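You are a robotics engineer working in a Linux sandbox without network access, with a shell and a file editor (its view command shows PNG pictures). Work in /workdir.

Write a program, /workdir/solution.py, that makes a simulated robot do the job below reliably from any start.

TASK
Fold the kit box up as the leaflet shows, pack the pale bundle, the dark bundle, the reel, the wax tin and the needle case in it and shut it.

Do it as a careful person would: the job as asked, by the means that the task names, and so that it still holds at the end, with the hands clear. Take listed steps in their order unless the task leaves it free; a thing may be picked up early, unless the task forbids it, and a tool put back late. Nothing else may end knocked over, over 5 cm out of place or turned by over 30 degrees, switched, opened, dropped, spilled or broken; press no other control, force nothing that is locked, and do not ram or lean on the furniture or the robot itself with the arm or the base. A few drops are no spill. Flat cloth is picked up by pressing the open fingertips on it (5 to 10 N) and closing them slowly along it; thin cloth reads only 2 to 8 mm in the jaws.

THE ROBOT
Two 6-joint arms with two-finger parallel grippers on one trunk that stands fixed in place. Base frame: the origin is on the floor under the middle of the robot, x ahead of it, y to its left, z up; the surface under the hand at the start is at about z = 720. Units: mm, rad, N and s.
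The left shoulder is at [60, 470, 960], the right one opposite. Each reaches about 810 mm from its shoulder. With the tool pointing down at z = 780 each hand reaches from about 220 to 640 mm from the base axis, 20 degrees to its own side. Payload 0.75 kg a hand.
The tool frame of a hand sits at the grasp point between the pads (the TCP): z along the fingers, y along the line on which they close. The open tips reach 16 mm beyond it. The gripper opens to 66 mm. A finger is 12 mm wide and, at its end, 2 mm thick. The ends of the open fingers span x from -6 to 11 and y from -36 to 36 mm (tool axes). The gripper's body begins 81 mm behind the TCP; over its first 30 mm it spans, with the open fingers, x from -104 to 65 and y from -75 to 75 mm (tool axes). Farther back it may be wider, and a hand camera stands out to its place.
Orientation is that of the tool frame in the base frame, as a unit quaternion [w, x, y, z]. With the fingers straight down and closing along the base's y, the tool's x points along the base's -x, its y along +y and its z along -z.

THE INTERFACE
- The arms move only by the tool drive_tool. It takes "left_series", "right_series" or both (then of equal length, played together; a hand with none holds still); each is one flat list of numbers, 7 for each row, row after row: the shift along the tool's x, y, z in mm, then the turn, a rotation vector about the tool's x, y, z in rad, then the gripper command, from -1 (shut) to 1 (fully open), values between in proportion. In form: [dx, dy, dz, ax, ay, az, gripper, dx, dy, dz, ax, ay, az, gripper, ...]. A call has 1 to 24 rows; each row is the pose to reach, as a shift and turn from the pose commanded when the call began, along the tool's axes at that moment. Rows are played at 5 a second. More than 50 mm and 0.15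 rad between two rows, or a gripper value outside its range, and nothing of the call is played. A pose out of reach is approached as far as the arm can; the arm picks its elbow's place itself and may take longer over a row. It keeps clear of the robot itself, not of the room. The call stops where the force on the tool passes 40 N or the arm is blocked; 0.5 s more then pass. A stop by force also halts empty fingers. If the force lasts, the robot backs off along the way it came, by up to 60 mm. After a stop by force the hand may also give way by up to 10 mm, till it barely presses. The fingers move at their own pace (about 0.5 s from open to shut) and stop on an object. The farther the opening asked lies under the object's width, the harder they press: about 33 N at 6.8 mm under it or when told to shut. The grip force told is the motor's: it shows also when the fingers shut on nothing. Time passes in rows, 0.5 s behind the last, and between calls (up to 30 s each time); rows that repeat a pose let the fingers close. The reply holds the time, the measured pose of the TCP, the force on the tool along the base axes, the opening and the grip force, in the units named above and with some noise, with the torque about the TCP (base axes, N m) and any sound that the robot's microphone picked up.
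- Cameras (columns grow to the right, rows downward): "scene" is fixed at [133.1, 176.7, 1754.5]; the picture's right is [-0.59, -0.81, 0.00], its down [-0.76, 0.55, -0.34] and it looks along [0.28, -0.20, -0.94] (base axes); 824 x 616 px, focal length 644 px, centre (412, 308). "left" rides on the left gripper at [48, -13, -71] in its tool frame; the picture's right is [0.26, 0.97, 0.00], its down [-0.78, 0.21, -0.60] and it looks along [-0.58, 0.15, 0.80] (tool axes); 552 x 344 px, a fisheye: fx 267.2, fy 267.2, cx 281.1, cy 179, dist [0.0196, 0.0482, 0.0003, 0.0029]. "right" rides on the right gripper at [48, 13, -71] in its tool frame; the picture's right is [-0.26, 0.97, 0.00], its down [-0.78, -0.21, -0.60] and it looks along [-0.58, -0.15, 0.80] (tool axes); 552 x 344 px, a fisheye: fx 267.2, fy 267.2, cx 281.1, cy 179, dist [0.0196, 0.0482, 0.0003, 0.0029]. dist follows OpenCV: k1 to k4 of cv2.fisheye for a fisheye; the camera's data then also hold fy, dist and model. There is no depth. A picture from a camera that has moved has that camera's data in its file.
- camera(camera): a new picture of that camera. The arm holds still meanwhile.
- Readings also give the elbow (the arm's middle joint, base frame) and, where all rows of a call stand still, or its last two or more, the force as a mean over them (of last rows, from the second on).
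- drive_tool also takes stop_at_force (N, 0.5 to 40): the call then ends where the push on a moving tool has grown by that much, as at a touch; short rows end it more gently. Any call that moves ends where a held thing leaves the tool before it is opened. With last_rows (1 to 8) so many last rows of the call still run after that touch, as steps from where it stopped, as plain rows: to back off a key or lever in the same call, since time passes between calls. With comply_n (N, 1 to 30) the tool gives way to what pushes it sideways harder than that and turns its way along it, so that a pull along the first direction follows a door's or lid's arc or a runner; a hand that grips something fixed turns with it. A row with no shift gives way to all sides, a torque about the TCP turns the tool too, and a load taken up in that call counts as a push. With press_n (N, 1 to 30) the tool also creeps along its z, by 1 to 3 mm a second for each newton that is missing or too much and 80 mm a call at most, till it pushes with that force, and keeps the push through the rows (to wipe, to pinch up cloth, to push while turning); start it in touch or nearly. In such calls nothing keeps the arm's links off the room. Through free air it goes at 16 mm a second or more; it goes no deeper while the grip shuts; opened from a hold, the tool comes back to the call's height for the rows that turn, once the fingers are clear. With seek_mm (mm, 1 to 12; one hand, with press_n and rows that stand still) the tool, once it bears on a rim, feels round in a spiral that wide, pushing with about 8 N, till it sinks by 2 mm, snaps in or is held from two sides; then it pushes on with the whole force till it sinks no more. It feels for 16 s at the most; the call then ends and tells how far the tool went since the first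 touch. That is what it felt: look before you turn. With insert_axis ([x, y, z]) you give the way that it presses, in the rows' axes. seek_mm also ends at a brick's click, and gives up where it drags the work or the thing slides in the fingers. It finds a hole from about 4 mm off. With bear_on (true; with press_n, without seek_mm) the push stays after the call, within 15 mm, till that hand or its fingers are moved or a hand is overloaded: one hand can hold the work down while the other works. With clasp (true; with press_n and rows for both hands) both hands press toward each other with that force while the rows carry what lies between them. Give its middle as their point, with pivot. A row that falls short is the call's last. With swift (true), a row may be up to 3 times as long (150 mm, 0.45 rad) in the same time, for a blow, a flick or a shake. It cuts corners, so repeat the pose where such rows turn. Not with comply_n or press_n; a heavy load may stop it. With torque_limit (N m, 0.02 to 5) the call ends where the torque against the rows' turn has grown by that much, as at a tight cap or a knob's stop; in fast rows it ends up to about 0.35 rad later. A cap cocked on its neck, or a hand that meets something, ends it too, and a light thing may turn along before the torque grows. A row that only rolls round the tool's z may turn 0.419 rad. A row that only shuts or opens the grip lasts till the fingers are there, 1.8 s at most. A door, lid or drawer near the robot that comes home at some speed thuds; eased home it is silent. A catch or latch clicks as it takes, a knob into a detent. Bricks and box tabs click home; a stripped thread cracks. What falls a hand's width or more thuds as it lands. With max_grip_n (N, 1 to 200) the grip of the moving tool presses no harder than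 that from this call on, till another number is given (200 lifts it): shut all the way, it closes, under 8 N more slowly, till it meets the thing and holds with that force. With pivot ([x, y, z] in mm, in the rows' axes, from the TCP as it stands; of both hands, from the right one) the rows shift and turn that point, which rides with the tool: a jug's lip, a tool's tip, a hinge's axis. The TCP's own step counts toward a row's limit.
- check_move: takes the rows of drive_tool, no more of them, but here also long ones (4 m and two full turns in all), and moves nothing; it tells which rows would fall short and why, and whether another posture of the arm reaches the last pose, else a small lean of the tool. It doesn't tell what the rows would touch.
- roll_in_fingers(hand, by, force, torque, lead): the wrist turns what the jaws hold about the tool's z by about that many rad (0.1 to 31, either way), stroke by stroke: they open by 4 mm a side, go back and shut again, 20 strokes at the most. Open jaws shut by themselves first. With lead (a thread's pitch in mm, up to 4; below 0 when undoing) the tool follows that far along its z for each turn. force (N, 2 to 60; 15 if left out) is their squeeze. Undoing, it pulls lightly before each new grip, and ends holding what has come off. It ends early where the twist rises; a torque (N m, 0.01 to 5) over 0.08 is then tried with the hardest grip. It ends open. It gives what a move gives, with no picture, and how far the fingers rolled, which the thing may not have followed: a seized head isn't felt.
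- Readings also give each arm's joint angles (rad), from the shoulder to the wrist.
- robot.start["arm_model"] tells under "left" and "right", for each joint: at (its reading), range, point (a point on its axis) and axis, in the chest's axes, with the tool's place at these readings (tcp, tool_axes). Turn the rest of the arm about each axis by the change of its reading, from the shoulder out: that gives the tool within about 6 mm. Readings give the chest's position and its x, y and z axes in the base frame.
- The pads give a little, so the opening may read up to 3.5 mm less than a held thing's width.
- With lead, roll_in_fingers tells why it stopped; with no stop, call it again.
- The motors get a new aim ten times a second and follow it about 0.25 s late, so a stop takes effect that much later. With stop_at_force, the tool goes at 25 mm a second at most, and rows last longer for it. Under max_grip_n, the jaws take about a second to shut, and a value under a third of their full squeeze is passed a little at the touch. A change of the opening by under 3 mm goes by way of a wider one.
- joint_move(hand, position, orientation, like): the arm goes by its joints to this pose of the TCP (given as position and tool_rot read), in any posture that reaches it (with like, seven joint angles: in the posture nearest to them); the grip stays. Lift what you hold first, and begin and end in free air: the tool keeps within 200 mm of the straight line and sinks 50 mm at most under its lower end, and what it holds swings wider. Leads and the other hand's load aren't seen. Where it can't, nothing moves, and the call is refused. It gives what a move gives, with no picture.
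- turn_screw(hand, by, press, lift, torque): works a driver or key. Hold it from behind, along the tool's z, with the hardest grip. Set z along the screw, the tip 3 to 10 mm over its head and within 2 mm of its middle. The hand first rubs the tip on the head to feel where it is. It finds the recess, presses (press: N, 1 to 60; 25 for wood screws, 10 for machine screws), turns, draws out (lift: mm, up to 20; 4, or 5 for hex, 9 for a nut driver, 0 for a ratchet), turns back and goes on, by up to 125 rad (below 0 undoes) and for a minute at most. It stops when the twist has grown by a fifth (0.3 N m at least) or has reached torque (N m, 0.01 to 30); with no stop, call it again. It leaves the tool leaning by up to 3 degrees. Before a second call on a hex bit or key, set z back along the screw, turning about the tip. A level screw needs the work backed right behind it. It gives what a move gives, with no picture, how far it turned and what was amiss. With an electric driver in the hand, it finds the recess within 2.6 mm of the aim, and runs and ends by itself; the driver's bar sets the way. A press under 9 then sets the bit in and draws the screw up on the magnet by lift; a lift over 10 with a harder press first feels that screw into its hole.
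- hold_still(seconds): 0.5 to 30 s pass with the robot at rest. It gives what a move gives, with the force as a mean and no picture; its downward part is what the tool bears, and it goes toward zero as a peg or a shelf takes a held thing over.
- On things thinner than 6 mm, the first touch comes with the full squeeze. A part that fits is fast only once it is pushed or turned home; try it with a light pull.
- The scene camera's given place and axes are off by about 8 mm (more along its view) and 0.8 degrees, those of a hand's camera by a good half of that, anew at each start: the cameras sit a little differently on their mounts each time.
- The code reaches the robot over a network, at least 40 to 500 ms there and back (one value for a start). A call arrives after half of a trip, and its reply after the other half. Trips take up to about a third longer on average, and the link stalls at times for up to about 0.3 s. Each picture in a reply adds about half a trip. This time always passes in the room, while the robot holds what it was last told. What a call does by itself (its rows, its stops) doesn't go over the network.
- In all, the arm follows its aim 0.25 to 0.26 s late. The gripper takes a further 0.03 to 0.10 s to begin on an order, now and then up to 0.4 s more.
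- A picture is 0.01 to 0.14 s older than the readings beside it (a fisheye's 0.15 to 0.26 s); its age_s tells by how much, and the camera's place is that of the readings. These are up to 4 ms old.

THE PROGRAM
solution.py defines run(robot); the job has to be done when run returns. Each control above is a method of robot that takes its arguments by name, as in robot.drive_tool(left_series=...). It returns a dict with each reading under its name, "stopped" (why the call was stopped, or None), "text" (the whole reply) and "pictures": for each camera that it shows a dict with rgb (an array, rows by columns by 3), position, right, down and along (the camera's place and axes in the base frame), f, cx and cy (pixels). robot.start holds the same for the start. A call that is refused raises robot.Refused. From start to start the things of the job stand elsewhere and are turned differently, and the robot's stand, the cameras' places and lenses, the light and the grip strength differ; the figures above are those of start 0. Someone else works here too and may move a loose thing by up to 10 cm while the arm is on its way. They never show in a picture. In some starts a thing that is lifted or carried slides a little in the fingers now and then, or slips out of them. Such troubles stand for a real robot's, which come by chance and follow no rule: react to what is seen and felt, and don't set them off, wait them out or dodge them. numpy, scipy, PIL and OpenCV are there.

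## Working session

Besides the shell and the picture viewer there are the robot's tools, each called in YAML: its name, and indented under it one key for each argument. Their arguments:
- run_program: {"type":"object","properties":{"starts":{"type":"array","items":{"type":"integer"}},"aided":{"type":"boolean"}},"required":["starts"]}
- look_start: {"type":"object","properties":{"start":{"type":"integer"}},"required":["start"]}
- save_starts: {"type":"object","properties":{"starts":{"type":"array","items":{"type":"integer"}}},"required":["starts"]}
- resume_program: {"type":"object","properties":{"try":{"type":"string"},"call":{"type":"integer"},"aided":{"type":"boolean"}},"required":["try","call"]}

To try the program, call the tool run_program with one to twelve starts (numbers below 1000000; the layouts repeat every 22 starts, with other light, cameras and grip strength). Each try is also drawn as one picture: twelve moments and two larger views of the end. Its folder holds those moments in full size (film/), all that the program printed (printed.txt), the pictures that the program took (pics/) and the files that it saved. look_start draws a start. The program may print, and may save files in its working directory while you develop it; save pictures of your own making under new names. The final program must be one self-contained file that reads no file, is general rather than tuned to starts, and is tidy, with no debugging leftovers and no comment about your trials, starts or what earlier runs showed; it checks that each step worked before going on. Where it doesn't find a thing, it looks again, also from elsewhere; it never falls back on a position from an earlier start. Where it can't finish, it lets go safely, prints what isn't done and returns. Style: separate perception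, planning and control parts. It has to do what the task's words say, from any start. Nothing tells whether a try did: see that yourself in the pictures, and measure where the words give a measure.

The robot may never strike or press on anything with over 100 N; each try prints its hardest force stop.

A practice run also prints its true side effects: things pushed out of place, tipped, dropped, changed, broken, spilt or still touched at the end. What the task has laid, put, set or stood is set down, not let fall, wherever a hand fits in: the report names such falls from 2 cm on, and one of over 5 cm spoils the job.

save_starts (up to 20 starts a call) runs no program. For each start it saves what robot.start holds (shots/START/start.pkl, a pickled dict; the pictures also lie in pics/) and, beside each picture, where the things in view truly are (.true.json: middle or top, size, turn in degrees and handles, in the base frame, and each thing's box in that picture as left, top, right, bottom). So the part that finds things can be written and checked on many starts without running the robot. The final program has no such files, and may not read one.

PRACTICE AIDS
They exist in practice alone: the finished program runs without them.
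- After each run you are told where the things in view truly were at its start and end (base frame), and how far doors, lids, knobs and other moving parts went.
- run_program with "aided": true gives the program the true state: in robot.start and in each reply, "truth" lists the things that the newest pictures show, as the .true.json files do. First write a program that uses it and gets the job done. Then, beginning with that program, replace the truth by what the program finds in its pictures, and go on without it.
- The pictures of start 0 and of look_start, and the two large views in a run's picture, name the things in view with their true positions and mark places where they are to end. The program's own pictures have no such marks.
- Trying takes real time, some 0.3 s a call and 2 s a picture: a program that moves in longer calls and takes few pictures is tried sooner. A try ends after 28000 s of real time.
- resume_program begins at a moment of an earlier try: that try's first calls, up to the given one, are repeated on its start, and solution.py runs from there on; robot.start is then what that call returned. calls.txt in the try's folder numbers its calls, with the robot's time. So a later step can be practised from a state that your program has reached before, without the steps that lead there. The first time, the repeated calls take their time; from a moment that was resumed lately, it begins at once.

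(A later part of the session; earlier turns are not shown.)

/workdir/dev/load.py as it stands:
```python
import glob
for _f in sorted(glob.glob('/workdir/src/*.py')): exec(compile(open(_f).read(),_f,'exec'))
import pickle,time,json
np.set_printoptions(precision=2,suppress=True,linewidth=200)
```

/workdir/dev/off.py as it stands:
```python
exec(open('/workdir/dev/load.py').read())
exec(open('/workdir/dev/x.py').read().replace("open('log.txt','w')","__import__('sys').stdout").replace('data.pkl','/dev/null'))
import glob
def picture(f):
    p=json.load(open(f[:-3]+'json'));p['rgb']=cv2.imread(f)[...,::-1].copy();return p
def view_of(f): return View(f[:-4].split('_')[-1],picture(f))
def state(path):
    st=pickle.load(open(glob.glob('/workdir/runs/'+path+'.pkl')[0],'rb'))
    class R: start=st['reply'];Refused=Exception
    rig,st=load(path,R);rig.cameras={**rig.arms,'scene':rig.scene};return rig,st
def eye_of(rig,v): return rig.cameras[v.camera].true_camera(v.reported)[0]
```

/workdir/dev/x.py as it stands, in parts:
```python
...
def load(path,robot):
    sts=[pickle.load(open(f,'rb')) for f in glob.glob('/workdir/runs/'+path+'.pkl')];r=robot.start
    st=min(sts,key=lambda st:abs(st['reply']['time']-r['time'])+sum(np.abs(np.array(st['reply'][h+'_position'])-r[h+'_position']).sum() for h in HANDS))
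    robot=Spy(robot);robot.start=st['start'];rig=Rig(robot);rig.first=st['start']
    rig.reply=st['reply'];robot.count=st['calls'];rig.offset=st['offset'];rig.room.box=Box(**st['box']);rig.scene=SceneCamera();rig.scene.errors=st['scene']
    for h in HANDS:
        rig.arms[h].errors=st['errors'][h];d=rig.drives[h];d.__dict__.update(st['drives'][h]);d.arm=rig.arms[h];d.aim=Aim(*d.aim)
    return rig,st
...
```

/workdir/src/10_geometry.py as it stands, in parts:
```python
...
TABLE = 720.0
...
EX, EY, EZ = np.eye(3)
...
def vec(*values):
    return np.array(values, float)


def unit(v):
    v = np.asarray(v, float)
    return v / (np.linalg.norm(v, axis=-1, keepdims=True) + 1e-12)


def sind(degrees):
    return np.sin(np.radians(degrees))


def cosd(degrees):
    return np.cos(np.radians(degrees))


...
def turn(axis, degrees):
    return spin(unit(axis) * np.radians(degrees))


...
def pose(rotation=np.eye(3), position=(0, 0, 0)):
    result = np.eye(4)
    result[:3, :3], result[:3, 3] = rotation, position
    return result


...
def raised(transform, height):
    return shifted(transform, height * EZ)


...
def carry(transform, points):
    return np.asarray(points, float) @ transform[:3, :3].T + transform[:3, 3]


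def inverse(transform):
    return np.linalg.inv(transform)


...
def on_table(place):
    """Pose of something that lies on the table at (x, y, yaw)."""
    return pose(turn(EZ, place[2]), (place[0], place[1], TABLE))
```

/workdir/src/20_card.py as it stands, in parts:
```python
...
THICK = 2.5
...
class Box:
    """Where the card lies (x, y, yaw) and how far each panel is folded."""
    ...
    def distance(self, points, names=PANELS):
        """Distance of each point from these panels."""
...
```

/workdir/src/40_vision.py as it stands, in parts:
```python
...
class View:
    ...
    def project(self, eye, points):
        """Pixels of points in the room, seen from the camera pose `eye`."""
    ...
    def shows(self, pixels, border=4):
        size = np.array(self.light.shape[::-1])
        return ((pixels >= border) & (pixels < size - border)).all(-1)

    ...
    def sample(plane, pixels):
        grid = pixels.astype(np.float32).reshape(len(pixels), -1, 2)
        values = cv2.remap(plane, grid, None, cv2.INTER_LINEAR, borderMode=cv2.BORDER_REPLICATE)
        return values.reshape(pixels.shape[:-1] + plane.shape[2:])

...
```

```bash
cd /workdir; cat runs/024_start13/log.txt | cut -c1-170 | head -70; cat runs/033_start13/log.txt | cut -c1-170 | head -70; tail -3 runs/039_start13/calls.txt | cut -c1-300
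```

```text
   Style(lean=-15, flip=1) 34.0
   2       r [-60.8 -29.6  38.2] lag [ 3.4 -4.1 -2.9] F [-6 -5  2] w 42.9 | holder [ 0.5 -0.3 -0. ] #227 sL=91
   5       r [-47.3 -29.6  41.1] lag [10.6 -4.2  1.1] F [-7 -5  3] w 33.0 | holder [ 0.4 -0.3 -0.1] #229 sL=118
   8       r [-42.5 -28.6  33.4] lag [ 7.7 -3.2 -2.2] F [-9 -6  4] w 26.8 | holder [ 0.4 -0.3 -0.1] #231 sL=132
   11      r [-37.5 -28.7  29.1] lag [ 2.2 -3.2 -0.7] F [-11 -10  14] w 27.1 | holder [ 0.5 -0.3 -0.2] #233 sL=141 feL=-12 beL=-12
   14      r [-36.7 -28.6  28. ] lag [ 2.9 -3.2 -1.8] F [-11 -11  11] w 27.0 | holder [ 0.5 -0.3 -0.2] #235 sL=143 feL=-18 beL=-18
  held     r [-36.7 -28.6  28. ] lag [ 2.9 -3.2 -1.8] F [-11 -11  11] w 27.0 | holder [ 0.5 -0.3 -0.2] #237 sL=144 feL=-22 beL=-22
  held     r [-36.7 -28.6  28. ] lag [ 2.9 -3.2 -1.8] F [-11 -11  11] w 27.0 | holder [ 0.5 -0.3 -0.2] #239 sL=144 feL=-23 beL=-23
## measure t=398 call 243 [403.7  -1.9   4.7] sL=86 feL=-11 beL=-11 sR=76
## measure t=405 call 247 [403.6  -1.6   4.7] sL=86 feL=-11 beL=-11 sR=76
## side t=409 call 249 [403.5  -1.4   4.7] sL=86 feL=-11 beL=-11 sR=76
   Style(lean=35, flip=-1) 22.0
   2       r [ 56.1 -28.1  37.1] lag [-6.5 -2.  -5.5] F [15  7 -4] w 39.6 | holder [0.  0.2 0.2] #265 sL=71 sR=102
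   5       r [ 35.2 -14.   39.5] lag [-19.6  12.1   0.2] F [14  7 -2] w 26.9 | holder [0.1 0.1 0.1] #267 sL=71 sR=135
   8       r [ 37.8 -28.4  32.9] lag [-3.7 -2.2  0.3] F [15  9  1] w 27.3 | holder [0.1 0.1 0.1] #269 sL=71 sR=139 feR=-8
   11      r [ 51.6 -45.3  19. ] lag [ 20.  -19.2  -1.2] F [11  1 14] w 27.3 | holder [0.1 0.2 0.1] #271 sL=70 sR=141 feR=-14
   14      r [ 49.5 -43.3  19.5] lag [ 18.  -17.2  -0.7] F [17 -1 11] w 28.3 | holder [0.  0.1 0.1] #273 sL=70 sR=143 feR=-18
## measure t=446 call 277 [403.   -1.3   4.6] sL=70 feL=-11 beL=-11 sR=83 feR=-5 beR=-5
## measure t=454 call 281 [403.   -0.8   4.6] sL=70 feL=-11 beL=-11 sR=83 feR=-5 beR=-5
## side t=459 call 283 [403.   -0.6   4.6] sL=70 feL=-11 beL=-11 sR=83 feR=-5 beR=-5
   Style(lean=-15, flip=1) 34.0
   2       r [-56.6 -31.6  41.1] lag [ 7.5 -6.2 -0.1] F [-8 -6  3] w 42.3 | holder [0.3 0.  0. ] #299 sL=99
   5       r [-41.1 -34.1  37.1] lag [14.5 -8.7 -1.4] F [-8 -6  5] w 28.6 | holder [ 0.2 -0.   0. ] #301 sL=130
   8       r [-38.3 -30.5  27.3] lag [ 3.8 -5.1 -4.4] F [-10  -9   9] w 26.7 | holder [ 0.4  0.  -0.1] #303 sL=143 feL=-20 beL=-20
   11      r [-34.6 -28.   21.6] lag [-3.2 -2.6  2.9] F [-13 -19  28] w 27.1 | holder [ 0.6 -0.1  0.1] #305 sL=153 feL=-47 beL=-47
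   14      r [-32.7 -28.1  16.3] lag [-1.3 -2.7 -2.4] F [ -5 -11  19] w 26.7 | holder [ 0.6 -0.1  0.2] #307 sL=161 feL=-77 beL=-77
## measure t=495 call 311 [403.5  -0.9   4.5] sL=92 feL=-37 beL=-37 sR=83 feR=-5 beR=-5
## measure t=502 call 315 [403.6  -1.2   4.5] sL=92 feL=-37 beL=-37 sR=83 feR=-5 beR=-5
## side t=505 call 317 [403.8  -1.4   4.6] sL=92 feL=-37 beL=-37 sR=83 feR=-5 beR=-5
saved s1 after call 317
   Style(lean=15, flip=-1) 40.0
  clamped  r [-122.7  -88.    38.3] lag [ 0.2 -0.3 -0.6] F [ 1  1 -7] w 7.9 | holder [ 0.5 -0.5  0.1] #328 sL=84 beL=-34
   2       r [-103.3 -108.8   31.8] lag [-0.3  3.   0.9] F [-3 -2  3] w 9.3 | holder [ 0.5 -0.5  0.1] #330 feL=-2 sL=84 beL=-34
   5       r [-80.3 -97.4  31.4] lag [0.8 1.3 0.5] F [-7 -6  3] w 54.2 | holder [ 0.9 -0.8 -0.1] #332 feL=84 sL=85 beL=-34
   8       r [-98.9 -43.4  30.7] lag [-15.6   9.8  -0.1] F [-5 -7  3] w 49.5 | holder [ 1.2 -1.1 -0.1] #334 feL=172 sL=84 beL=-33
  squeezed r [-77.4 -39.1  30.2] lag [-2.4  3.5 -0.6] F [-7 -7  3] w 17.6 | holder [ 0.8 -1.4 -0. ] #336 feL=166 sL=84 beL=-33
## measure t=542 call 340 [406.1  -4.5   3.8] sL=84 feL=92 beL=-33 sR=83 feR=-5 beR=-5
## measure t=550 call 345 [412.3  -4.5   3.8] sL=84 feL=92 beL=-33 sR=83 feR=-5 beR=-5
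   Style(lean=-25, flip=1) 35.0
  clamped  r [ 110.2 -104.    39.8] lag [-2.3  1.2  0.2] F [10  5 -2] w 8.0 | holder [0.3 0.  0.2] #362 sR=85
   2       r [  96.6 -112.7   34.9] lag [1.1 2.2 3.2] F [15  7 -6] w 24.8 | holder [ 0.1 -0.1  0.3] #364 feR=23 sR=86
   5       r [ 65.7 -81.5  29.2] lag [-13.6  10.7  -2.4] F [-9 -7  4] w 57.5 | holder [ 0.4 -0.1  0.1] #366 feR=102 sR=85
   8       r [101.9 -67.9  34.6] lag [ 18.6 -14.5   3. ] F [-13  -8   2] w 50.0 | holder [-0.   0.1  0.2] #368 feR=166 sR=86
  squeezed r [ 77.4 -44.1  32.2] lag [ 2.4 -1.2  0.5] F [ 7  3 -7] w 16.2 | holder [-0.5  0.7  0.3] #370 feR=164 sR=86
## measure t=595 call 374 [412.5  -5.3   4. ] sL=84 feL=92 beL=-33 sR=85 feR=90 beR=-5
## measure t=603 call 379 [404.5  -3.3   4. ] sL=84 feL=92 beL=-33 sR=83 feR=90 beR=-5
   Style(lean=-15, flip=1) 35.0
  clamped  l [-123.    90.7   38.9] lag [-1.   0.3  0. ] F [-4  6  3] w 8.8 | holder [0.5 0.2 0.3] #396 feL=58
   2       l [-102.6  111.8   33.2] lag [-0.7 -0.7  2.3] F [ 3 -7 -5] w 11.7 | holder [0.5 0.3 0.3] #398 beL=-5 feL=58
   5       l [-81.2  98.8  29.7] lag [-0.4  0.9 -1.2] F [-6  7  3] w 54.5 | holder [0.7 0.4 0.7] #400 beL=78 feL=56
   8       l [-99.   48.3  30.9] lag [-15.7  -4.8   0. ] F [-5  9  2] w 49.8 | holder [0.7 0.6 0.6] #402 beL=172 feL=58
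  squeezed l [-76.1  45.7  30.7] lag [-1.   3.1 -0.1] F [-4  7  4] w 18.0 | holder [0.3 0.9 0.6] #404 beL=162 feL=56
## measure t=649 call 408 [406.6  -2.4   4.1] sL=84 feL=56 beL=92 sR=83 feR=90 beR=-5
## measure t=657 call 413 [411.3  -1.3   4.9] sL=84 feL=73 beL=92 sR=83 feR=90 beR=-5
   Style(lean=40, flip=1) 30.0
  clamped  l [112.7 105.7  40.6] lag [ 0.2 -0.2 -0.1] F [-10   5   4] w 7.0 | holder [ 0.1 -0.   0.5] #428 
   2       l [ 96.6 115.3  35.3] lag [ 1.1 -0.3  2.6] F [12 -6 -6] w 24.8 | holder [0.  0.  0.4] #430 beR=21
   5       l [66.8 84.5 29.6] lag [-12.5  -8.4  -3.1] F [-7  6  5] w 57.5 | holder [0.3 0.  0.3] #432 beR=94
   8       l [105.4  65.8  35.7] lag [22.2 11.7  3. ] F [-6  4  4] w 49.9 | holder [ 0.2 -0.2  0.3] #434 beR=167
  squeezed l [81.9 46.  33.1] lag [6.8 2.4 0.4] F [2 1 4] w 17.8 | holder [ 0.9 -0.9  0. ] #436 beR=161
## measure t=699 call 440 [414.    0.4   3.8] sL=84 feL=73 beL=92 sR=85 feR=90 beR=89
## measure t=708 call 445 [408.2  -0.9   2.9] sL=84 feL=73 beL=92 sR=83 feR=90 beR=89
## ears t=713 call 447 [408.2  -0.8   2.8] sL=84 feL=73 beL=92 sR=83 feR=90 beR=89
saved s2 after call 447
   Style(lean=5, flip=-1) 34.0
  down     r [   4.5 -167.1    3.6] lag [-0.3 -0.1 -0.2] F [-2 -2 13] w 65.8 | holder [ 0.3 -0.2  0.1] #463 
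  shove    r [   4.  -165.6    3.6] lag [-0.4 -0.1  0. ] F [ -5 -14  13] w 66.0 | holder [ 0.4 -0.3 -0. ] #465 
  shove    r [   2.8 -161.9    3.4] lag [-1.2  2.3 -0.2] F [ -3 -15  12] w 66.1 | holder [ 0.4 -0.3 -0.1] #467 
  shove    r [   3.  -161.4    3.3] lag [ 0.1 -1.  -0.1] F [ -4 -20  15] w 66.1 | holder [ 0.8 -0.5 -0.1] #469 
   offset 0.43168156360869653 -0.5124609288452575
## dragged t=879 call 586 [402.5 -59.5  -0.2] front=89 ridge=90 inner=89 sL=91 feL=90 beL=92 sR=89 feR=90 beR=89
saved s5 after call 586
   Style(lean=35, flip=1) 44.0
  down     l [-94.  206.7   6.2] lag [-0.   2.5  0. ] F [-6 13 27] w 66.0 | holder [ 0.  -0.8  0.1] #602 
  shove    l [-93.9 206.9   5.9] lag [-1.4  0.2 -0.3] F [-16   7  17] w 66.0 | holder [-1.8 -1.8 -0.1] #604 
  shove    l [-88.1 208.4   5.8] lag [ 4.3  1.5 -0.1] F [-15   5  17] w 66.1 | holder [-1.7 -1.9 -0.4] #606 
   offset 0.1347293549516202 -0.39274631910427615
  lifted   l [-58.8 221.6  34. ] lag [18.9 13.1 -0.9] F [-1  1 -6] w 65.8 | holder [-1.8 -1.  -0.1] #608 
## measure t=912 call 611 [397.7 -59.1  -1.2] front=89 ridge=90 inner=89 sL=91 feL=90 beL=92 sR=89 feR=90 beR=89
  down     l [-94.4 204.9   6.2] lag [-1.6  2.7  0. ] F [-10  15  32] w 66.0 | holder [-1.5 -1.  -0.1] #613 
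  shove    l [-91.5 205.9   5.9] lag [ 1.4  1.  -0.3] F [-13   3  16] w 66.0 | holder [-1.7 -1.2 -0.3] #615 
  shove    l [-86.  208.4   5.4] lag [ 4.   2.4 -0.4] F [-14   1  11] w 66.0 | holder [-1.7 -1.3 -0.3] #617 
   offset -0.8769840816816146 -0.7188894492720692
  lifted   l [-57.7 220.9  34.1] lag [18.  12.3 -0.5] F [-1  1 -6] w 65.8 | holder [-2.1 -1.3 -0. ] #619 
## measure t=922 call 622 [395.  -59.   -1.9] front=89 ridge=90 inner=89 sL=91 feL=90 beL=92 sR=89 feR=90 beR=89
  down     l [-94.6 204.4   5.9] lag [-2.   3.5 -0.3] F [-11  17  33] w 66.0 | holder [-1.8 -1.3 -0.1] #624 
  shove    l [-94.5 204.6   5.7] lag [-1.3  0.2 -0.2] F [-17   9  20] w 66.0 | holder [-1.8 -1.4 -0.3] #626 
  shove    l [-93.3 204.9   5.3] lag [-0.4  0.2 -0.4] F [-18   7  21] w 66.0 | holder [-2.2 -1.6 -0.3] #628 
  shove    l [-87.1 206.6   5.3] lag [4.7 1.7 0. ] F [-19   4  14] w 66.0 | holder [-3.  -2.3 -0.3] #630 
   offset 0.30867803526386794 -0.8880990551026571
  lifted   l [-59.3 219.8  34.2] lag [17.4 12.8 -0.2] F [ 0  0 -5] w 65.8 | holder [-3.  -1.9 -0.2] #632 
## measure t=933 call 635 [393.7 -59.   -2.1] front=89 ridge=90 inner=89 sL=91 feL=90 beL=92 wL=2 sR=89 feR=90 beR=89
  down     l [-92.9 203.9   6.1] lag [-1.2  3.2 -0.1] F [-10  13  26] w 66.0 | holder [-2.8 -1.9 -0.1] #637 
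  shove    l [-92.7 204.2   5.8] lag [-1.2  0.3 -0.3] F [-17   7  18] w 66.0 | holder [-2.6 -1.9 -0.5] #639 
  shove    l [-92.7 204.8   5.4] lag [-1.6  0.5 -0.3] F [-18   4  15] w 66.0 | holder [-2.9 -2.  -0.4] #641 
  shove    l [-85.8 207.6   5. ] lag [ 5.4  2.7 -0.4] F [-15   2  12] w 66.0 | holder [-2.8 -2.1 -0.4] #643 
   offset -0.13228159975409629 -1.1640482456560903
  lifted   l [-79.2 208.6  28.7] lag [-3.7  0.7 -5.5] F [-9 -3 -8] w 66.0 | holder [-2.8 -1.6 -0. ] #645 wL=34
## measure t=944 call 648 [392.8 -58.6  -2.5] front=89 ridge=90 inner=89 sL=91 feL=90 beL=92 wL=12 sR=89 feR=90 beR=89
   2       l [-81.8 199.8  19.6] lag [-6.6 -0.7 -3.5] F [-9 -1 -7] w 66.0 | holder [-2.6 -1.6 -0.1] #651 wL=28
   5       l [-53.7 201.9  38.5] lag [5.5 0.8 2.1] F [-5 -3 -6] w 46.8 | holder [-1.1 -2.2 -0.2] #653 wL=88
   8       l [-43.2 202.5  33. ] lag [4.2 0.9 0.9] F [-7  2  8] w 25.8 | holder [-1.2 -2.   0. ] #655 wL=126
   11      l [-37.3 200.8  13.1] lag [-6.7 -1.5 -3.1] F [-6  3  9] w 25.8 | holder [-1.  -1.9 -0.1] #657 wL=165
   14      l [-37.  200.8  13.1] lag [-6.4 -1.4 -3.1] F [-9  3  8] w 26.0 | holder [-1.  -1.9 -0.1] #659 wL=165
## measure t=959 call 663 [394.4 -59.2  -2.6] front=89 ridge=90 inner=89 sL=91 feL=90 beL=92 wL=90 sR=89 feR=90 beR=89
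## measure t=966 call 667 [393.  -61.7  -2.6] front=89 ridge=90 inner=89 sL=91 feL=90 beL=92 wL=90 sR=89 feR=90 beR=89
## wing t=971 call 669 [393.  -61.8  -2.6] front=89 ridge=90 inner=89 sL=91 feL=90 beL=92 wL=90 sR=89 feR=90 beR=89
   Style(lean=-25, flip=-1) 34.0
  down     l [ 95.9 204.3   4.8] lag [ 2.   0.6 -0.7] F [-13   8  17] w 64.8 | holder [ 0.  -1.5  0.1] #685 
  shove    l [ 88.2 203.5   5.6] lag [-6.1 -0.8  0.8] F [ 7  0 -2] w 66.0 | holder [-0.3 -1.5  0.4] #687 
   offset 0.35356617223242387 0.14106306469238916
  lifted   l [ 58.7 191.6  29.5] lag [-19.3 -11.9  -5.5] F [12 -5 -6] w 65.9 | holder [-0.3 -1.5  0.3] #689 wR=8
## measure t=1006 call 692 [392.5 -63.8  -2.5] front=89 ridge=90 inner=89 sL=91 feL=90 beL=92 wL=90 sR=89 feR=90 beR=89 wR=8
  down     l [ 95.  207.9   4.9] lag [ 0.6  2.4 -0.6] F [-2  2 18] w 64.6 | holder [-0.1 -2.3  0.1] #694 
  shove    l [ 87.9 207.6   5.7] lag [-5.6 -0.4  0.8] F [7 3 5] w 66.0 | holder [-0.4 -2.1  0.3] #696 
   offset -0.4757337846192594 0.24647152027557695
  lifted   l [ 71.8 206.5  33.7] lag [-6.2 -1.1 -1.4] F [16 -5 -5] w 66.0 | holder [-0.4 -2.1  0.3] #698 wR=51
## measure t=1015 call 701 [392.3 -63.9  -2.4] front=89 ridge=90 inner=89 sL=91 feL=90 beL=92 wL=90 sR=89 feR=90 beR=89 wR=22
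   2       l [ 69.5 202.3  25.4] lag [-5.  -3.3 -1.5] F [16 -7 -8] w 66.0 | holder [-0.5 -2.2  0.3] #704 wR=53
   5       l [ 59.3 204.8  34. ] lag [-1.3 -0.8 -2.2] F [16 -7 -8] w 43.1 | holder [-0.5 -2.2  0.3] #706 wR=86
   8       l [ 54.5 206.9  35. ] lag [5.7 1.2 3.9] F [11 -5 -4] w 26.6 | holder [-0.6 -2.4  0.2] #708 wR=110
   11      l [ 37.8 208.9  14.5] lag [ 4.3  3.2 -1.3] F [ 3 -2  8] w 25.9 | holder [-0.5 -2.5  0.2] #710 wR=162
   14      l [ 36.9 209.   13.4] lag [ 3.4  3.3 -2.4] F [-1  2  5] w 26.3 | holder [-0.5 -2.5  0.1] #712 wR=164
## measure t=1030 call 716 [392.5 -64.2  -2.3] front=89 ridge=90 inner=89 sL=91 feL=90 beL=92 wL=90 sR=89 feR=90 beR=89 wR=89
## measure t=1037 call 720 [391.6 -67.7  -2.2] front=89 ridge=90 inner=89 sL=91 feL=90 beL=92 wL=90 sR=89 feR=90 beR=89 wR=89
## wing t=1042 call 722 [391.5 -67.7  -2.2] front=89 ridge=90 inner=89 sL=91 feL=90 beL=92 wL=90 sR=89 feR=90 beR=89 wR=89
   Style(lean=20, flip=1) 34.0
  down     l [ -3.5 315.4   4.8] lag [ 1.  -0.5 -0.2] F [-10   4  20] w 65.6 | holder [ 0.2 -1.1  0.4] #738 
  shove    l [ -3.  310.3   5.2] lag [ 0.5 -3.7  0.4] F [-8 12 11] w 66.0 | holder [ 0.2 -1.2  0.3] #740 
   offset 0.3219936186215018 0.12182699037430211
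  lifted   l [ -9.3 284.4  35.8] lag [ -6.3 -16.    2.2] F [ 1  0 -4] w 65.7 | holder [ 0.  -1.2  0.3] #742 flap=13
## measure t=1072 call 745 [391.6 -67.3  -2.2] front=89 ridge=90 inner=89 flap=13 sL=91 feL=90 beL=92 wL=90 sR=89 feR=90 beR=89 wR=89
   2       l [ -4.8 301.3  23. ] lag [-0.1  3.4  0.2] F [-3 10 -4] w 66.0 | holder [-0.2 -1.4  0.2] #748 flap=36
   5       l [ -4.7 275.3  35.8] lag [-0.1 -7.8  1.2] F [-6  8  3] w 44.1 | holder [-0.2 -1.3  0.3] #750 flap=98
   8       l [ -4.2 271.5  25.4] lag [ 0.4  0.9 -4.2] F [-9  7  6] w 26.1 | holder [-0.2 -1.3  0.3] #752 flap=128
   11      l [ -3.3 260.5  10.9] lag [ 1.3  4.8 -1.4] F [-8  5  6] w 25.8 | holder [-0.3 -1.3  0.4] #754 flap=169
   14      l [ -3.2 260.2  10.1] lag [ 1.4  4.5 -2.2] F [-5  4  5] w 26.0 | holder [-0.3 -1.3  0.3] #756 flap=170
## measure t=1088 call 760 [391.2 -67.7  -2.3] front=89 ridge=90 inner=89 flap=93 sL=91 feL=90 beL=92 wL=90 sR=89 feR=90 beR=89 wR=89
## measure t=1094 call 764 [390.9 -67.9  -2.3] front=89 ridge=90 inner=89 flap=93 sL=91 feL=90 beL=92 wL=90 sR=89 feR=90 beR=89 wR=89
## wing t=1098 call 766 [390.7 -67.9  -2.3] front=89 ridge=90 inner=89 flap=93 sL=91 feL=90 beL=92 wL=90 sR=89 feR=90 beR=89 wR=89
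897 1270.9 s camera
898 1272.0 s drive_tool
899 1272.1 s camera
```

```bash
cd /workdir; cat > dev/chroma.py <<'E'
exec(open('dev/off.py').read())
y,x=np.meshgrid(np.arange(-260,400,6.),np.arange(-200,200,6.));G=np.stack([x,y,0*x],-1).reshape(-1,3)
d=Box((0,0,0)).distance(G+(0,0,721))
for s in range(22):
    T={}
    for f in glob.glob(f'shots/{s}/pics/*.true.json'): T.update({t['name']:t for t in json.load(open(f))['things']})
    b=T['kit box'];F=on_table((*b['centre'][:2],b['yaw']));o=[]
    for c in('scene','left','right'):
        v=view_of(f'shots/{s}/pics/000_{c}.png')
        for m in((d>25)&(d<60),d<0):
            p=v.project(v.reported,carry(F,G[m]));p=p[v.shows(p)]
            if len(p)<30: o.append('      -      ');continue
            r=v.sample(v.rgb,p[:,None])[:,0];L=r.sum(1);r=r[L>.6*np.percentile(L,80)];L=r.sum(1)
            o.append('%4d %4d %4d'%(np.median(L),np.median(1000*(r[:,0]-r[:,2])/L),np.median(1000*(2*r[:,1]-r[:,0]-r[:,2])/L)))
    print('%2d'%s,' | '.join(o),T.get('gift tray',{}).get('size',''))
E
python3 dev/chroma.py
```

```text
 0  311  -37    0 |  310  178    3 |  316   -7   -7 |  340  211   -9 |  303   -9   -7 |  335  203   -9 
 1  305  -27   -8 |  343  182   -2 |  329  -21    6 |  353  187    9 |  368   -5   -6 |  417  198   -6 
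 2  259    2   -8 |  285  214  -11 |  314  -31   -2 |  320  182    3 |  325   24   -4 |       -       
 3  232  -11   10 |  245  196    9 |  321  -36   -5 |  296  194   -3 |  331  -14    1 |  354  191    3 
 4  298    3   -9 |  325  217  -15 |  342  -27    3 |  334  192    4 |  304  -32    6 |  341  177   13 
 5  313   -3  -11 |  343  205  -10 |  341  -15   -1 |  375  194    2 |  324    0    5 |  398  197    7 
 6  325  -11   -5 |  352  198   -3 |  395  -27    5 |  410  188    9 |  308  -10   -4 |  361  193   -2 
 7  245   34    8 |  312  216    4 |  260   -8    7 |  271  212    5 |  338    9    0 |  392  211   -5 
 8  288   12  -14 |  341  215  -16 |  336  -13  -14 |  363  205  -14 |  314   -9   -8 |  356  200   -8 
 9  349  -26   -1 |  353  181    2 |  294  -33  -13 |       -       |  312  -12   -4 |  348  195   -2 [212.0, 212.0, 28.0]
10  264  -26   -4 |  294  180    0 |  385    6  -18 |  390  207  -20 |  313  -25   -1 |  341  180    1 
11  302  -16  -22 |  307  196  -22 |  328  -49   -3 |  314  174    4 |  340  -11   -9 |  357  201   -9 
12  256   -8    0 |  291  205   -4 |  352  -16   -4 |  387  191   -1 |       -       |       -       
13  337  -43  -28 |  364  168  -17 |  322  -26   -6 |  354  184    1 |  351   -5   -2 |  383  198    0 
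14  314  -22   -5 |  344  194   -1 |  345  -21  -15 |  345  198  -12 |  297  -24   -3 |  347  187    0 
15  291  -28    2 |  313  185    4 |  329  -14   -6 |  350  211   -8 |  290  -16    0 |  341  190    0 
16  306  -11    0 |  336  197   -1 |  380   -1   -1 |  354  196   -2 |  380   -6    3 |  421  201    2 
17  301  -23    6 |  316  184    7 |  325  -48   -7 |  355  167    2 |  345  -26    5 |  370  182   11 
18  328  -14   14 |  350  197   16 |  320  -19    7 |  355  195   11 |  297    7   -3 |  338  214   -6 
19  291    2   -5 |  306  218  -12 |  296   17   -6 |  345  225   -8 |  314  -20    4 |  344  189    6 
20  308   -8   -4 |  317  198   -6 |  318  -37    0 |  312  187    3 |  349  -20    0 |  355  192    2 
21  359    0    2 |  371  203    0 |  298    4   -7 |  315  228  -12 |  361   14   -6 |  376  218   -9 
```

```bash
cd /workdir; python3 - <<'E'
import cv2,numpy as np
ims=[cv2.imread(f'shots/{s}/pics/000_{c}.png') for s in (3,9,16) for c in('left','right')]
cv2.imwrite('tmp/b.png',np.vstack([np.hstack(ims[i:i+2]) for i in(0,2,4)]))
E
```

```text
(no output)
```

View /workdir/tmp/b.png

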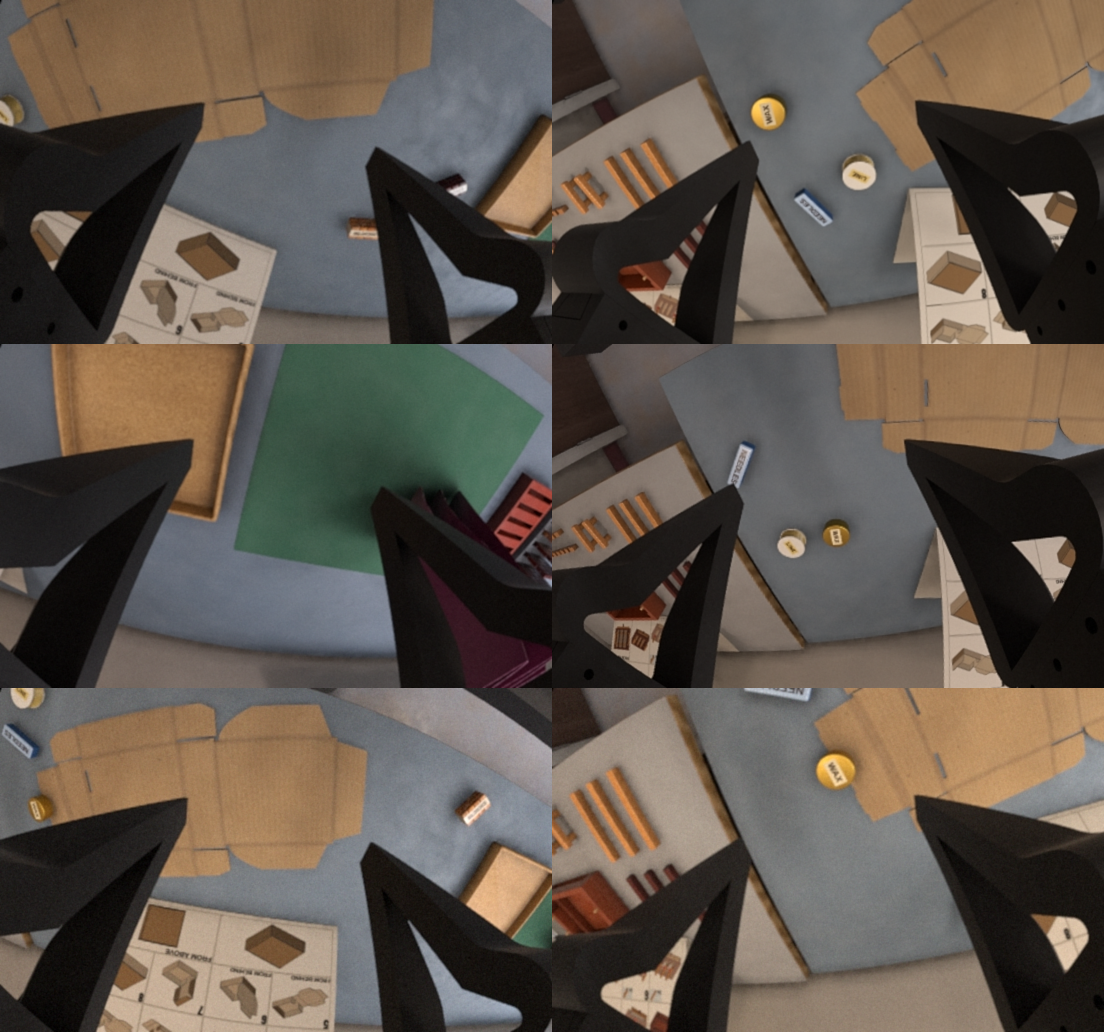

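```bash
cd /workdir; cp -r src /tmp/src_before_job; cat > src/25_things.py <<'E'
# ======================================================================================
# The things to pack, and the leaflet
# ======================================================================================

Kind = namedtuple("Kind", "length width height slot")
KINDS = {
    "pale bundle": Kind(51, 25, 25, (42, 42)),
    "dark bundle": Kind(51, 25, 25, (-42, 42)),
    "reel": Kind(48, 48, 24, (33, -25)),
    "wax tin": Kind(46, 46, 21, (-33, -25)),
    "needle case": Kind(75, 22, 18, (0, 31)),
}


class Thing:
    """A thing that lies at (x, y, yaw), `base` over the table; its length runs along its own x."""

    def __init__(self, name, place, base=0.0):
        self.name, self.kind, self.place, self.base = name, KINDS[name], np.array(place, float), base
        self.round = self.kind.length == self.kind.width

    def frame(self):
        return raised(on_table(self.place), self.base)

    def rim(self, step=6.0):
        """Points round its foot, in its own frame, with the outward direction at each."""
        length, width = self.kind.length / 2, self.kind.width / 2
        if self.round:
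            angles = np.linspace(0, 360, int(2 * np.pi * width / step), endpoint=False)
            normals = np.c_[cosd(angles), sind(angles), 0 * angles]
            return width * normals, normals
        rows = [(normal * depth + np.cross(EZ, normal) * along, normal)
                for normal, depth, half in ((EX, length, width), (-EX, length, width), (EY, width, length), (-EY, width, length))
                for along in np.linspace(2 - half, half - 2, 1 + int(2 * half / step))]
        return tuple(np.array(column) for column in zip(*rows))

    def footprint(self):
        return carry(self.frame(), self.rim()[0])

    def beside(self, points):
        """How far each point lies outside the thing, seen from above; negative inside."""
        local = abs(carry(inverse(self.frame()), points)[..., :2])
        if self.round:
            return np.linalg.norm(local, axis=-1) - self.kind.width / 2
        over = local - (self.kind.length / 2, self.kind.width / 2)
        return np.linalg.norm(np.maximum(over, 0), axis=-1) + np.minimum(over.max(-1), 0)

    def distance(self, points):
        above = np.maximum(points[:, 2] - TABLE - self.base - self.kind.height, 0)
        return np.hypot(np.maximum(self.beside(points), 0), above)


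class Leaflet:
    """A board that leans back from a line on the table."""

    LEAN, HEIGHT = 18.0, 300.0

    def __init__(self, right, left):
        along = unit(vec(*(left - right), 0))
        self.width = np.linalg.norm(left - right)
        self.frame = pose(np.c_[np.cross(along, EZ), along, EZ] @ turn(EY, self.LEAN), (*right, TABLE))

    def distance(self, points):
        x, y, z = carry(inverse(self.frame), points).T
        return np.linalg.norm(np.maximum([-x, abs(y - self.width / 2) - self.width / 2, z - self.HEIGHT], 0), axis=0)
E
cat > src/45_find.py <<'E'
# ======================================================================================
# Perception: finding the card and the leaflet
# ======================================================================================

CARD_TINT, DARK = 0.12, 150.0


def table_grid(xs, ys, step, height=0.0):
    x, y = np.meshgrid(np.arange(*xs, step), np.arange(*ys, step), indexing="ij")
    return np.stack([x, y, np.full(x.shape, TABLE + height)], -1)


def colours_at(view, eye, points):
    """Light and tint at points of the room, and which of them the picture shows; the arms are too dark to count."""
    pixels = view.project(eye, points)
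    light, tint = view.sample(view.light, pixels), view.sample(view.tint, pixels)
    return light, tint, view.shows(pixels, 1) & ((points - eye[:3, 3]) @ eye[:3, 2] > 0) & (light > DARK)


def mat_colour(view, eye):
    """Light and tint of the bare table."""
    light, tint, shown = colours_at(view, eye, table_grid((250, 750), (-550, 550), 10))
    bare = shown & (tint < np.percentile(tint[shown], 15) + 0.035) if shown.any() else ~shown
    return np.median(light[bare]), np.median(tint[bare])


def find_card(view, eye):
    """Place of the flat card, and the share of it that the picture bears out."""
    step, middle = 5.0, vec(0, 73, 0)
    grid, patch = table_grid((50, 850), (-700, 700), step), table_grid((-310, 311), (-310, 311), step, THICK / 2)
    _, tint, shown = colours_at(view, eye, grid)
    evidence = (shown * np.where(tint > CARD_TINT, 1, -1)).astype(np.float32)
    distance = Box((*-middle[:2], 0)).distance(patch.reshape(-1, 3)).reshape(patch.shape[:2])
    template = ((distance <= 0) - 1.5 * ((distance > 3) & (distance < 25))).astype(np.float32)
    best = (-np.inf, None)
    for yaw in range(-180, 180, 3):
        rotation = cv2.getRotationMatrix2D((len(patch) // 2,) * 2, yaw, 1)
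        scores = cv2.filter2D(evidence, -1, cv2.warpAffine(template, rotation, template.shape), borderType=cv2.BORDER_CONSTANT)
        if scores.max() > best[0]:
            spot = grid[np.unravel_index(scores.argmax(), scores.shape)] - turn(EZ, yaw) @ middle
            best = scores.max(), vec(*spot[:2], yaw)
    return best[1], best[0] / abs(template).sum()


def leaflet_foot(view, eye):
    """Points where, going away from the robot, the bare table gives way to paper."""
    grid, (mat_light, mat_tint) = table_grid((500, 860), (-520, 480), 4), mat_colour(view, eye)
    light, tint, shown = colours_at(view, eye, grid)
    paper = shown & (tint > mat_tint + 0.045) & (tint < CARD_TINT + 0.02) & (light > 1.1 * mat_light)
    bare = shown & (tint < mat_tint + 0.045)
    rows = np.arange(3, len(grid) - 14)
    edge = np.array([bare[row - 3] & paper[row] & ~paper[row - 1] & (paper[row:row + 14].mean(0) > 0.4) for row in rows])
    columns = np.flatnonzero(edge.any(0))
    return grid[rows[edge.argmax(0)[columns]], columns, :2]


def find_leaflet(foot):
    """The leaflet that stands on most of these points, or None."""
    best, width = foot[:0], 430.0
    for a, b in itertools.combinations(foot[::1 + len(foot) // 40], 2):
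        along = unit(b - a)
        near = foot[(abs((foot - a) @ (along[::-1] * (1, -1))) < 7) & (np.linalg.norm(foot - a, axis=1) < width)]
        if abs(along[0]) < 0.5 and len(near) > len(best):
            best = near
    if len(best) < 25:
        return None
    line = np.polyfit(best[:, 1], best[:, 0], 1)
    right, left = (vec(np.polyval(line, y), y) for y in np.percentile(best[:, 1], (1, 99)))
    unseen = max(10, width - np.linalg.norm(left - right)) * unit(left - right)
    return Leaflet(right - unseen, left + unseen)
E
cat > dev/t_find.py <<'E'
exec(open('dev/off.py').read())
ims=[]
for s in range(22):
    T={}
    for f in glob.glob(f'shots/{s}/pics/*.true.json'): T.update({t['name']:t for t in json.load(open(f))['things']})
    b=T['kit box'];v=view_of(f'shots/{s}/pics/000_scene.png');t=time.time()
    p,q=find_card(v,v.reported);foot=leaflet_foot(v,v.reported);L=find_leaflet(foot)
    print(s,(p-(*b['centre'][:2],b['yaw'])).round(),round(q,2),len(foot),L and (L.frame[:2,3].round(),round(L.width)),np.round(mat_colour(v,v.reported),3),round(time.time()-t,1))
    y,x=np.meshgrid(np.arange(700,-700,-4.),np.arange(1000,150,-4.));P=np.stack([x,y,0*x+720],-1)
    im=cv2.convertScaleAbs(v.sample(v.rgb,v.project(v.reported,P)),alpha=1.3)[...,::-1].copy()
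    px=lambda p:(int((700-p[1])/4),int((1000-p[0])/4))
    if L: cv2.line(im,px(L.frame[:3,3]),px(carry(L.frame,vec(0,L.width,0))),(0,255,0),1)
    for f in foot: cv2.circle(im,px(f),0,(0,0,255))
    ims.append(im[20:140,30:320])
ims+=[0*ims[0]]*2
cv2.imwrite('tmp/a.png',np.vstack([np.hstack(ims[i:i+4]) for i in range(0,24,4)]))
E
python3 dev/t_find.py
```

```text
0 [ 12. -20.  -1.] 0.58 82 (array([ 622., -251.]), 440) [323.7  -0. ] 1.1
1 [ 4. -8.  1.] 0.69 82 (array([ 671., -246.]), 467) [317.  -0.] 1.2
2 [3. 9. 1.] 0.81 100 (array([ 717., -274.]), 451) [261.  -0.] 1.3
3 [ 3. 10. -1.] 0.79 90 (array([ 600., -250.]), 451) [246.6  -0. ] 1.3
4 [ 6. -1.  3.] 0.72 73 (array([ 734., -347.]), 697) [304.4  -0. ] 0.8
5 [-10. -10.   0.] 0.6 74 (array([ 668., -333.]), 446) [338.3  -0. ] 1.3
6 [-15. -17.  -2.] 0.61 66 (array([720., -85.]), 442) [318.4  -0. ] 1.1
7 [  1. -14.   1.] 0.74 74 (array([ 654., -224.]), 526) [275.8   0. ] 1.2
8 [ 4. -8. -1.] 0.75 51 (array([604., -51.]), 442) [308.9   0. ] 1.1
9 [ 6. -9.  0.] 0.95 124 (array([ 618., -240.]), 442) [347.2  -0. ] 1.2
10 [-4.  7. -1.] 0.74 85 (array([ 661., -396.]), 517) [271.7  -0. ] 1.3
11 [-10. -17.   0.] 0.75 68 (array([ 653., -440.]), 440) [324.7  -0. ] 0.7
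12 [3. 3. 1.] 0.73 93 (array([ 691., -127.]), 444) [259.5  -0. ] 0.7
13 [ 6. -2.  1.] 0.71 62 (array([ 646., -195.]), 443) [335.9  -0. ] 0.7
14 [-7.  5.  0.] 0.77 56 (array([ 674., -243.]), 615) [309.1  -0. ] 1.3
15 [7. 6. 0.] 0.62 84 (array([ 637., -264.]), 461) [297.6  -0. ] 0.7
16 [-1.  5.  1.] 0.81 86 (array([ 642., -155.]), 441) [314.5  -0. ] 0.6
17 [-32.  20.   0.] 0.67 132 (array([ 587., -180.]), 442) [299.3  -0. ] 1.3
18 [16. 12.  0.] 0.73 70 (array([ 690., -256.]), 509) [320.6  -0. ] 1.2
19 [14.  4.  0.] 0.69 92 (array([ 770., -337.]), 513) [289.3  -0. ] 1.3
20 [-1. 11.  1.] 0.79 88 (array([ 691., -220.]), 445) [318.7  -0. ] 1.1
21 [-7. 11.  0.] 0.66 100 (array([ 575., -423.]), 578) [362.3  -0. ] 0.9
```

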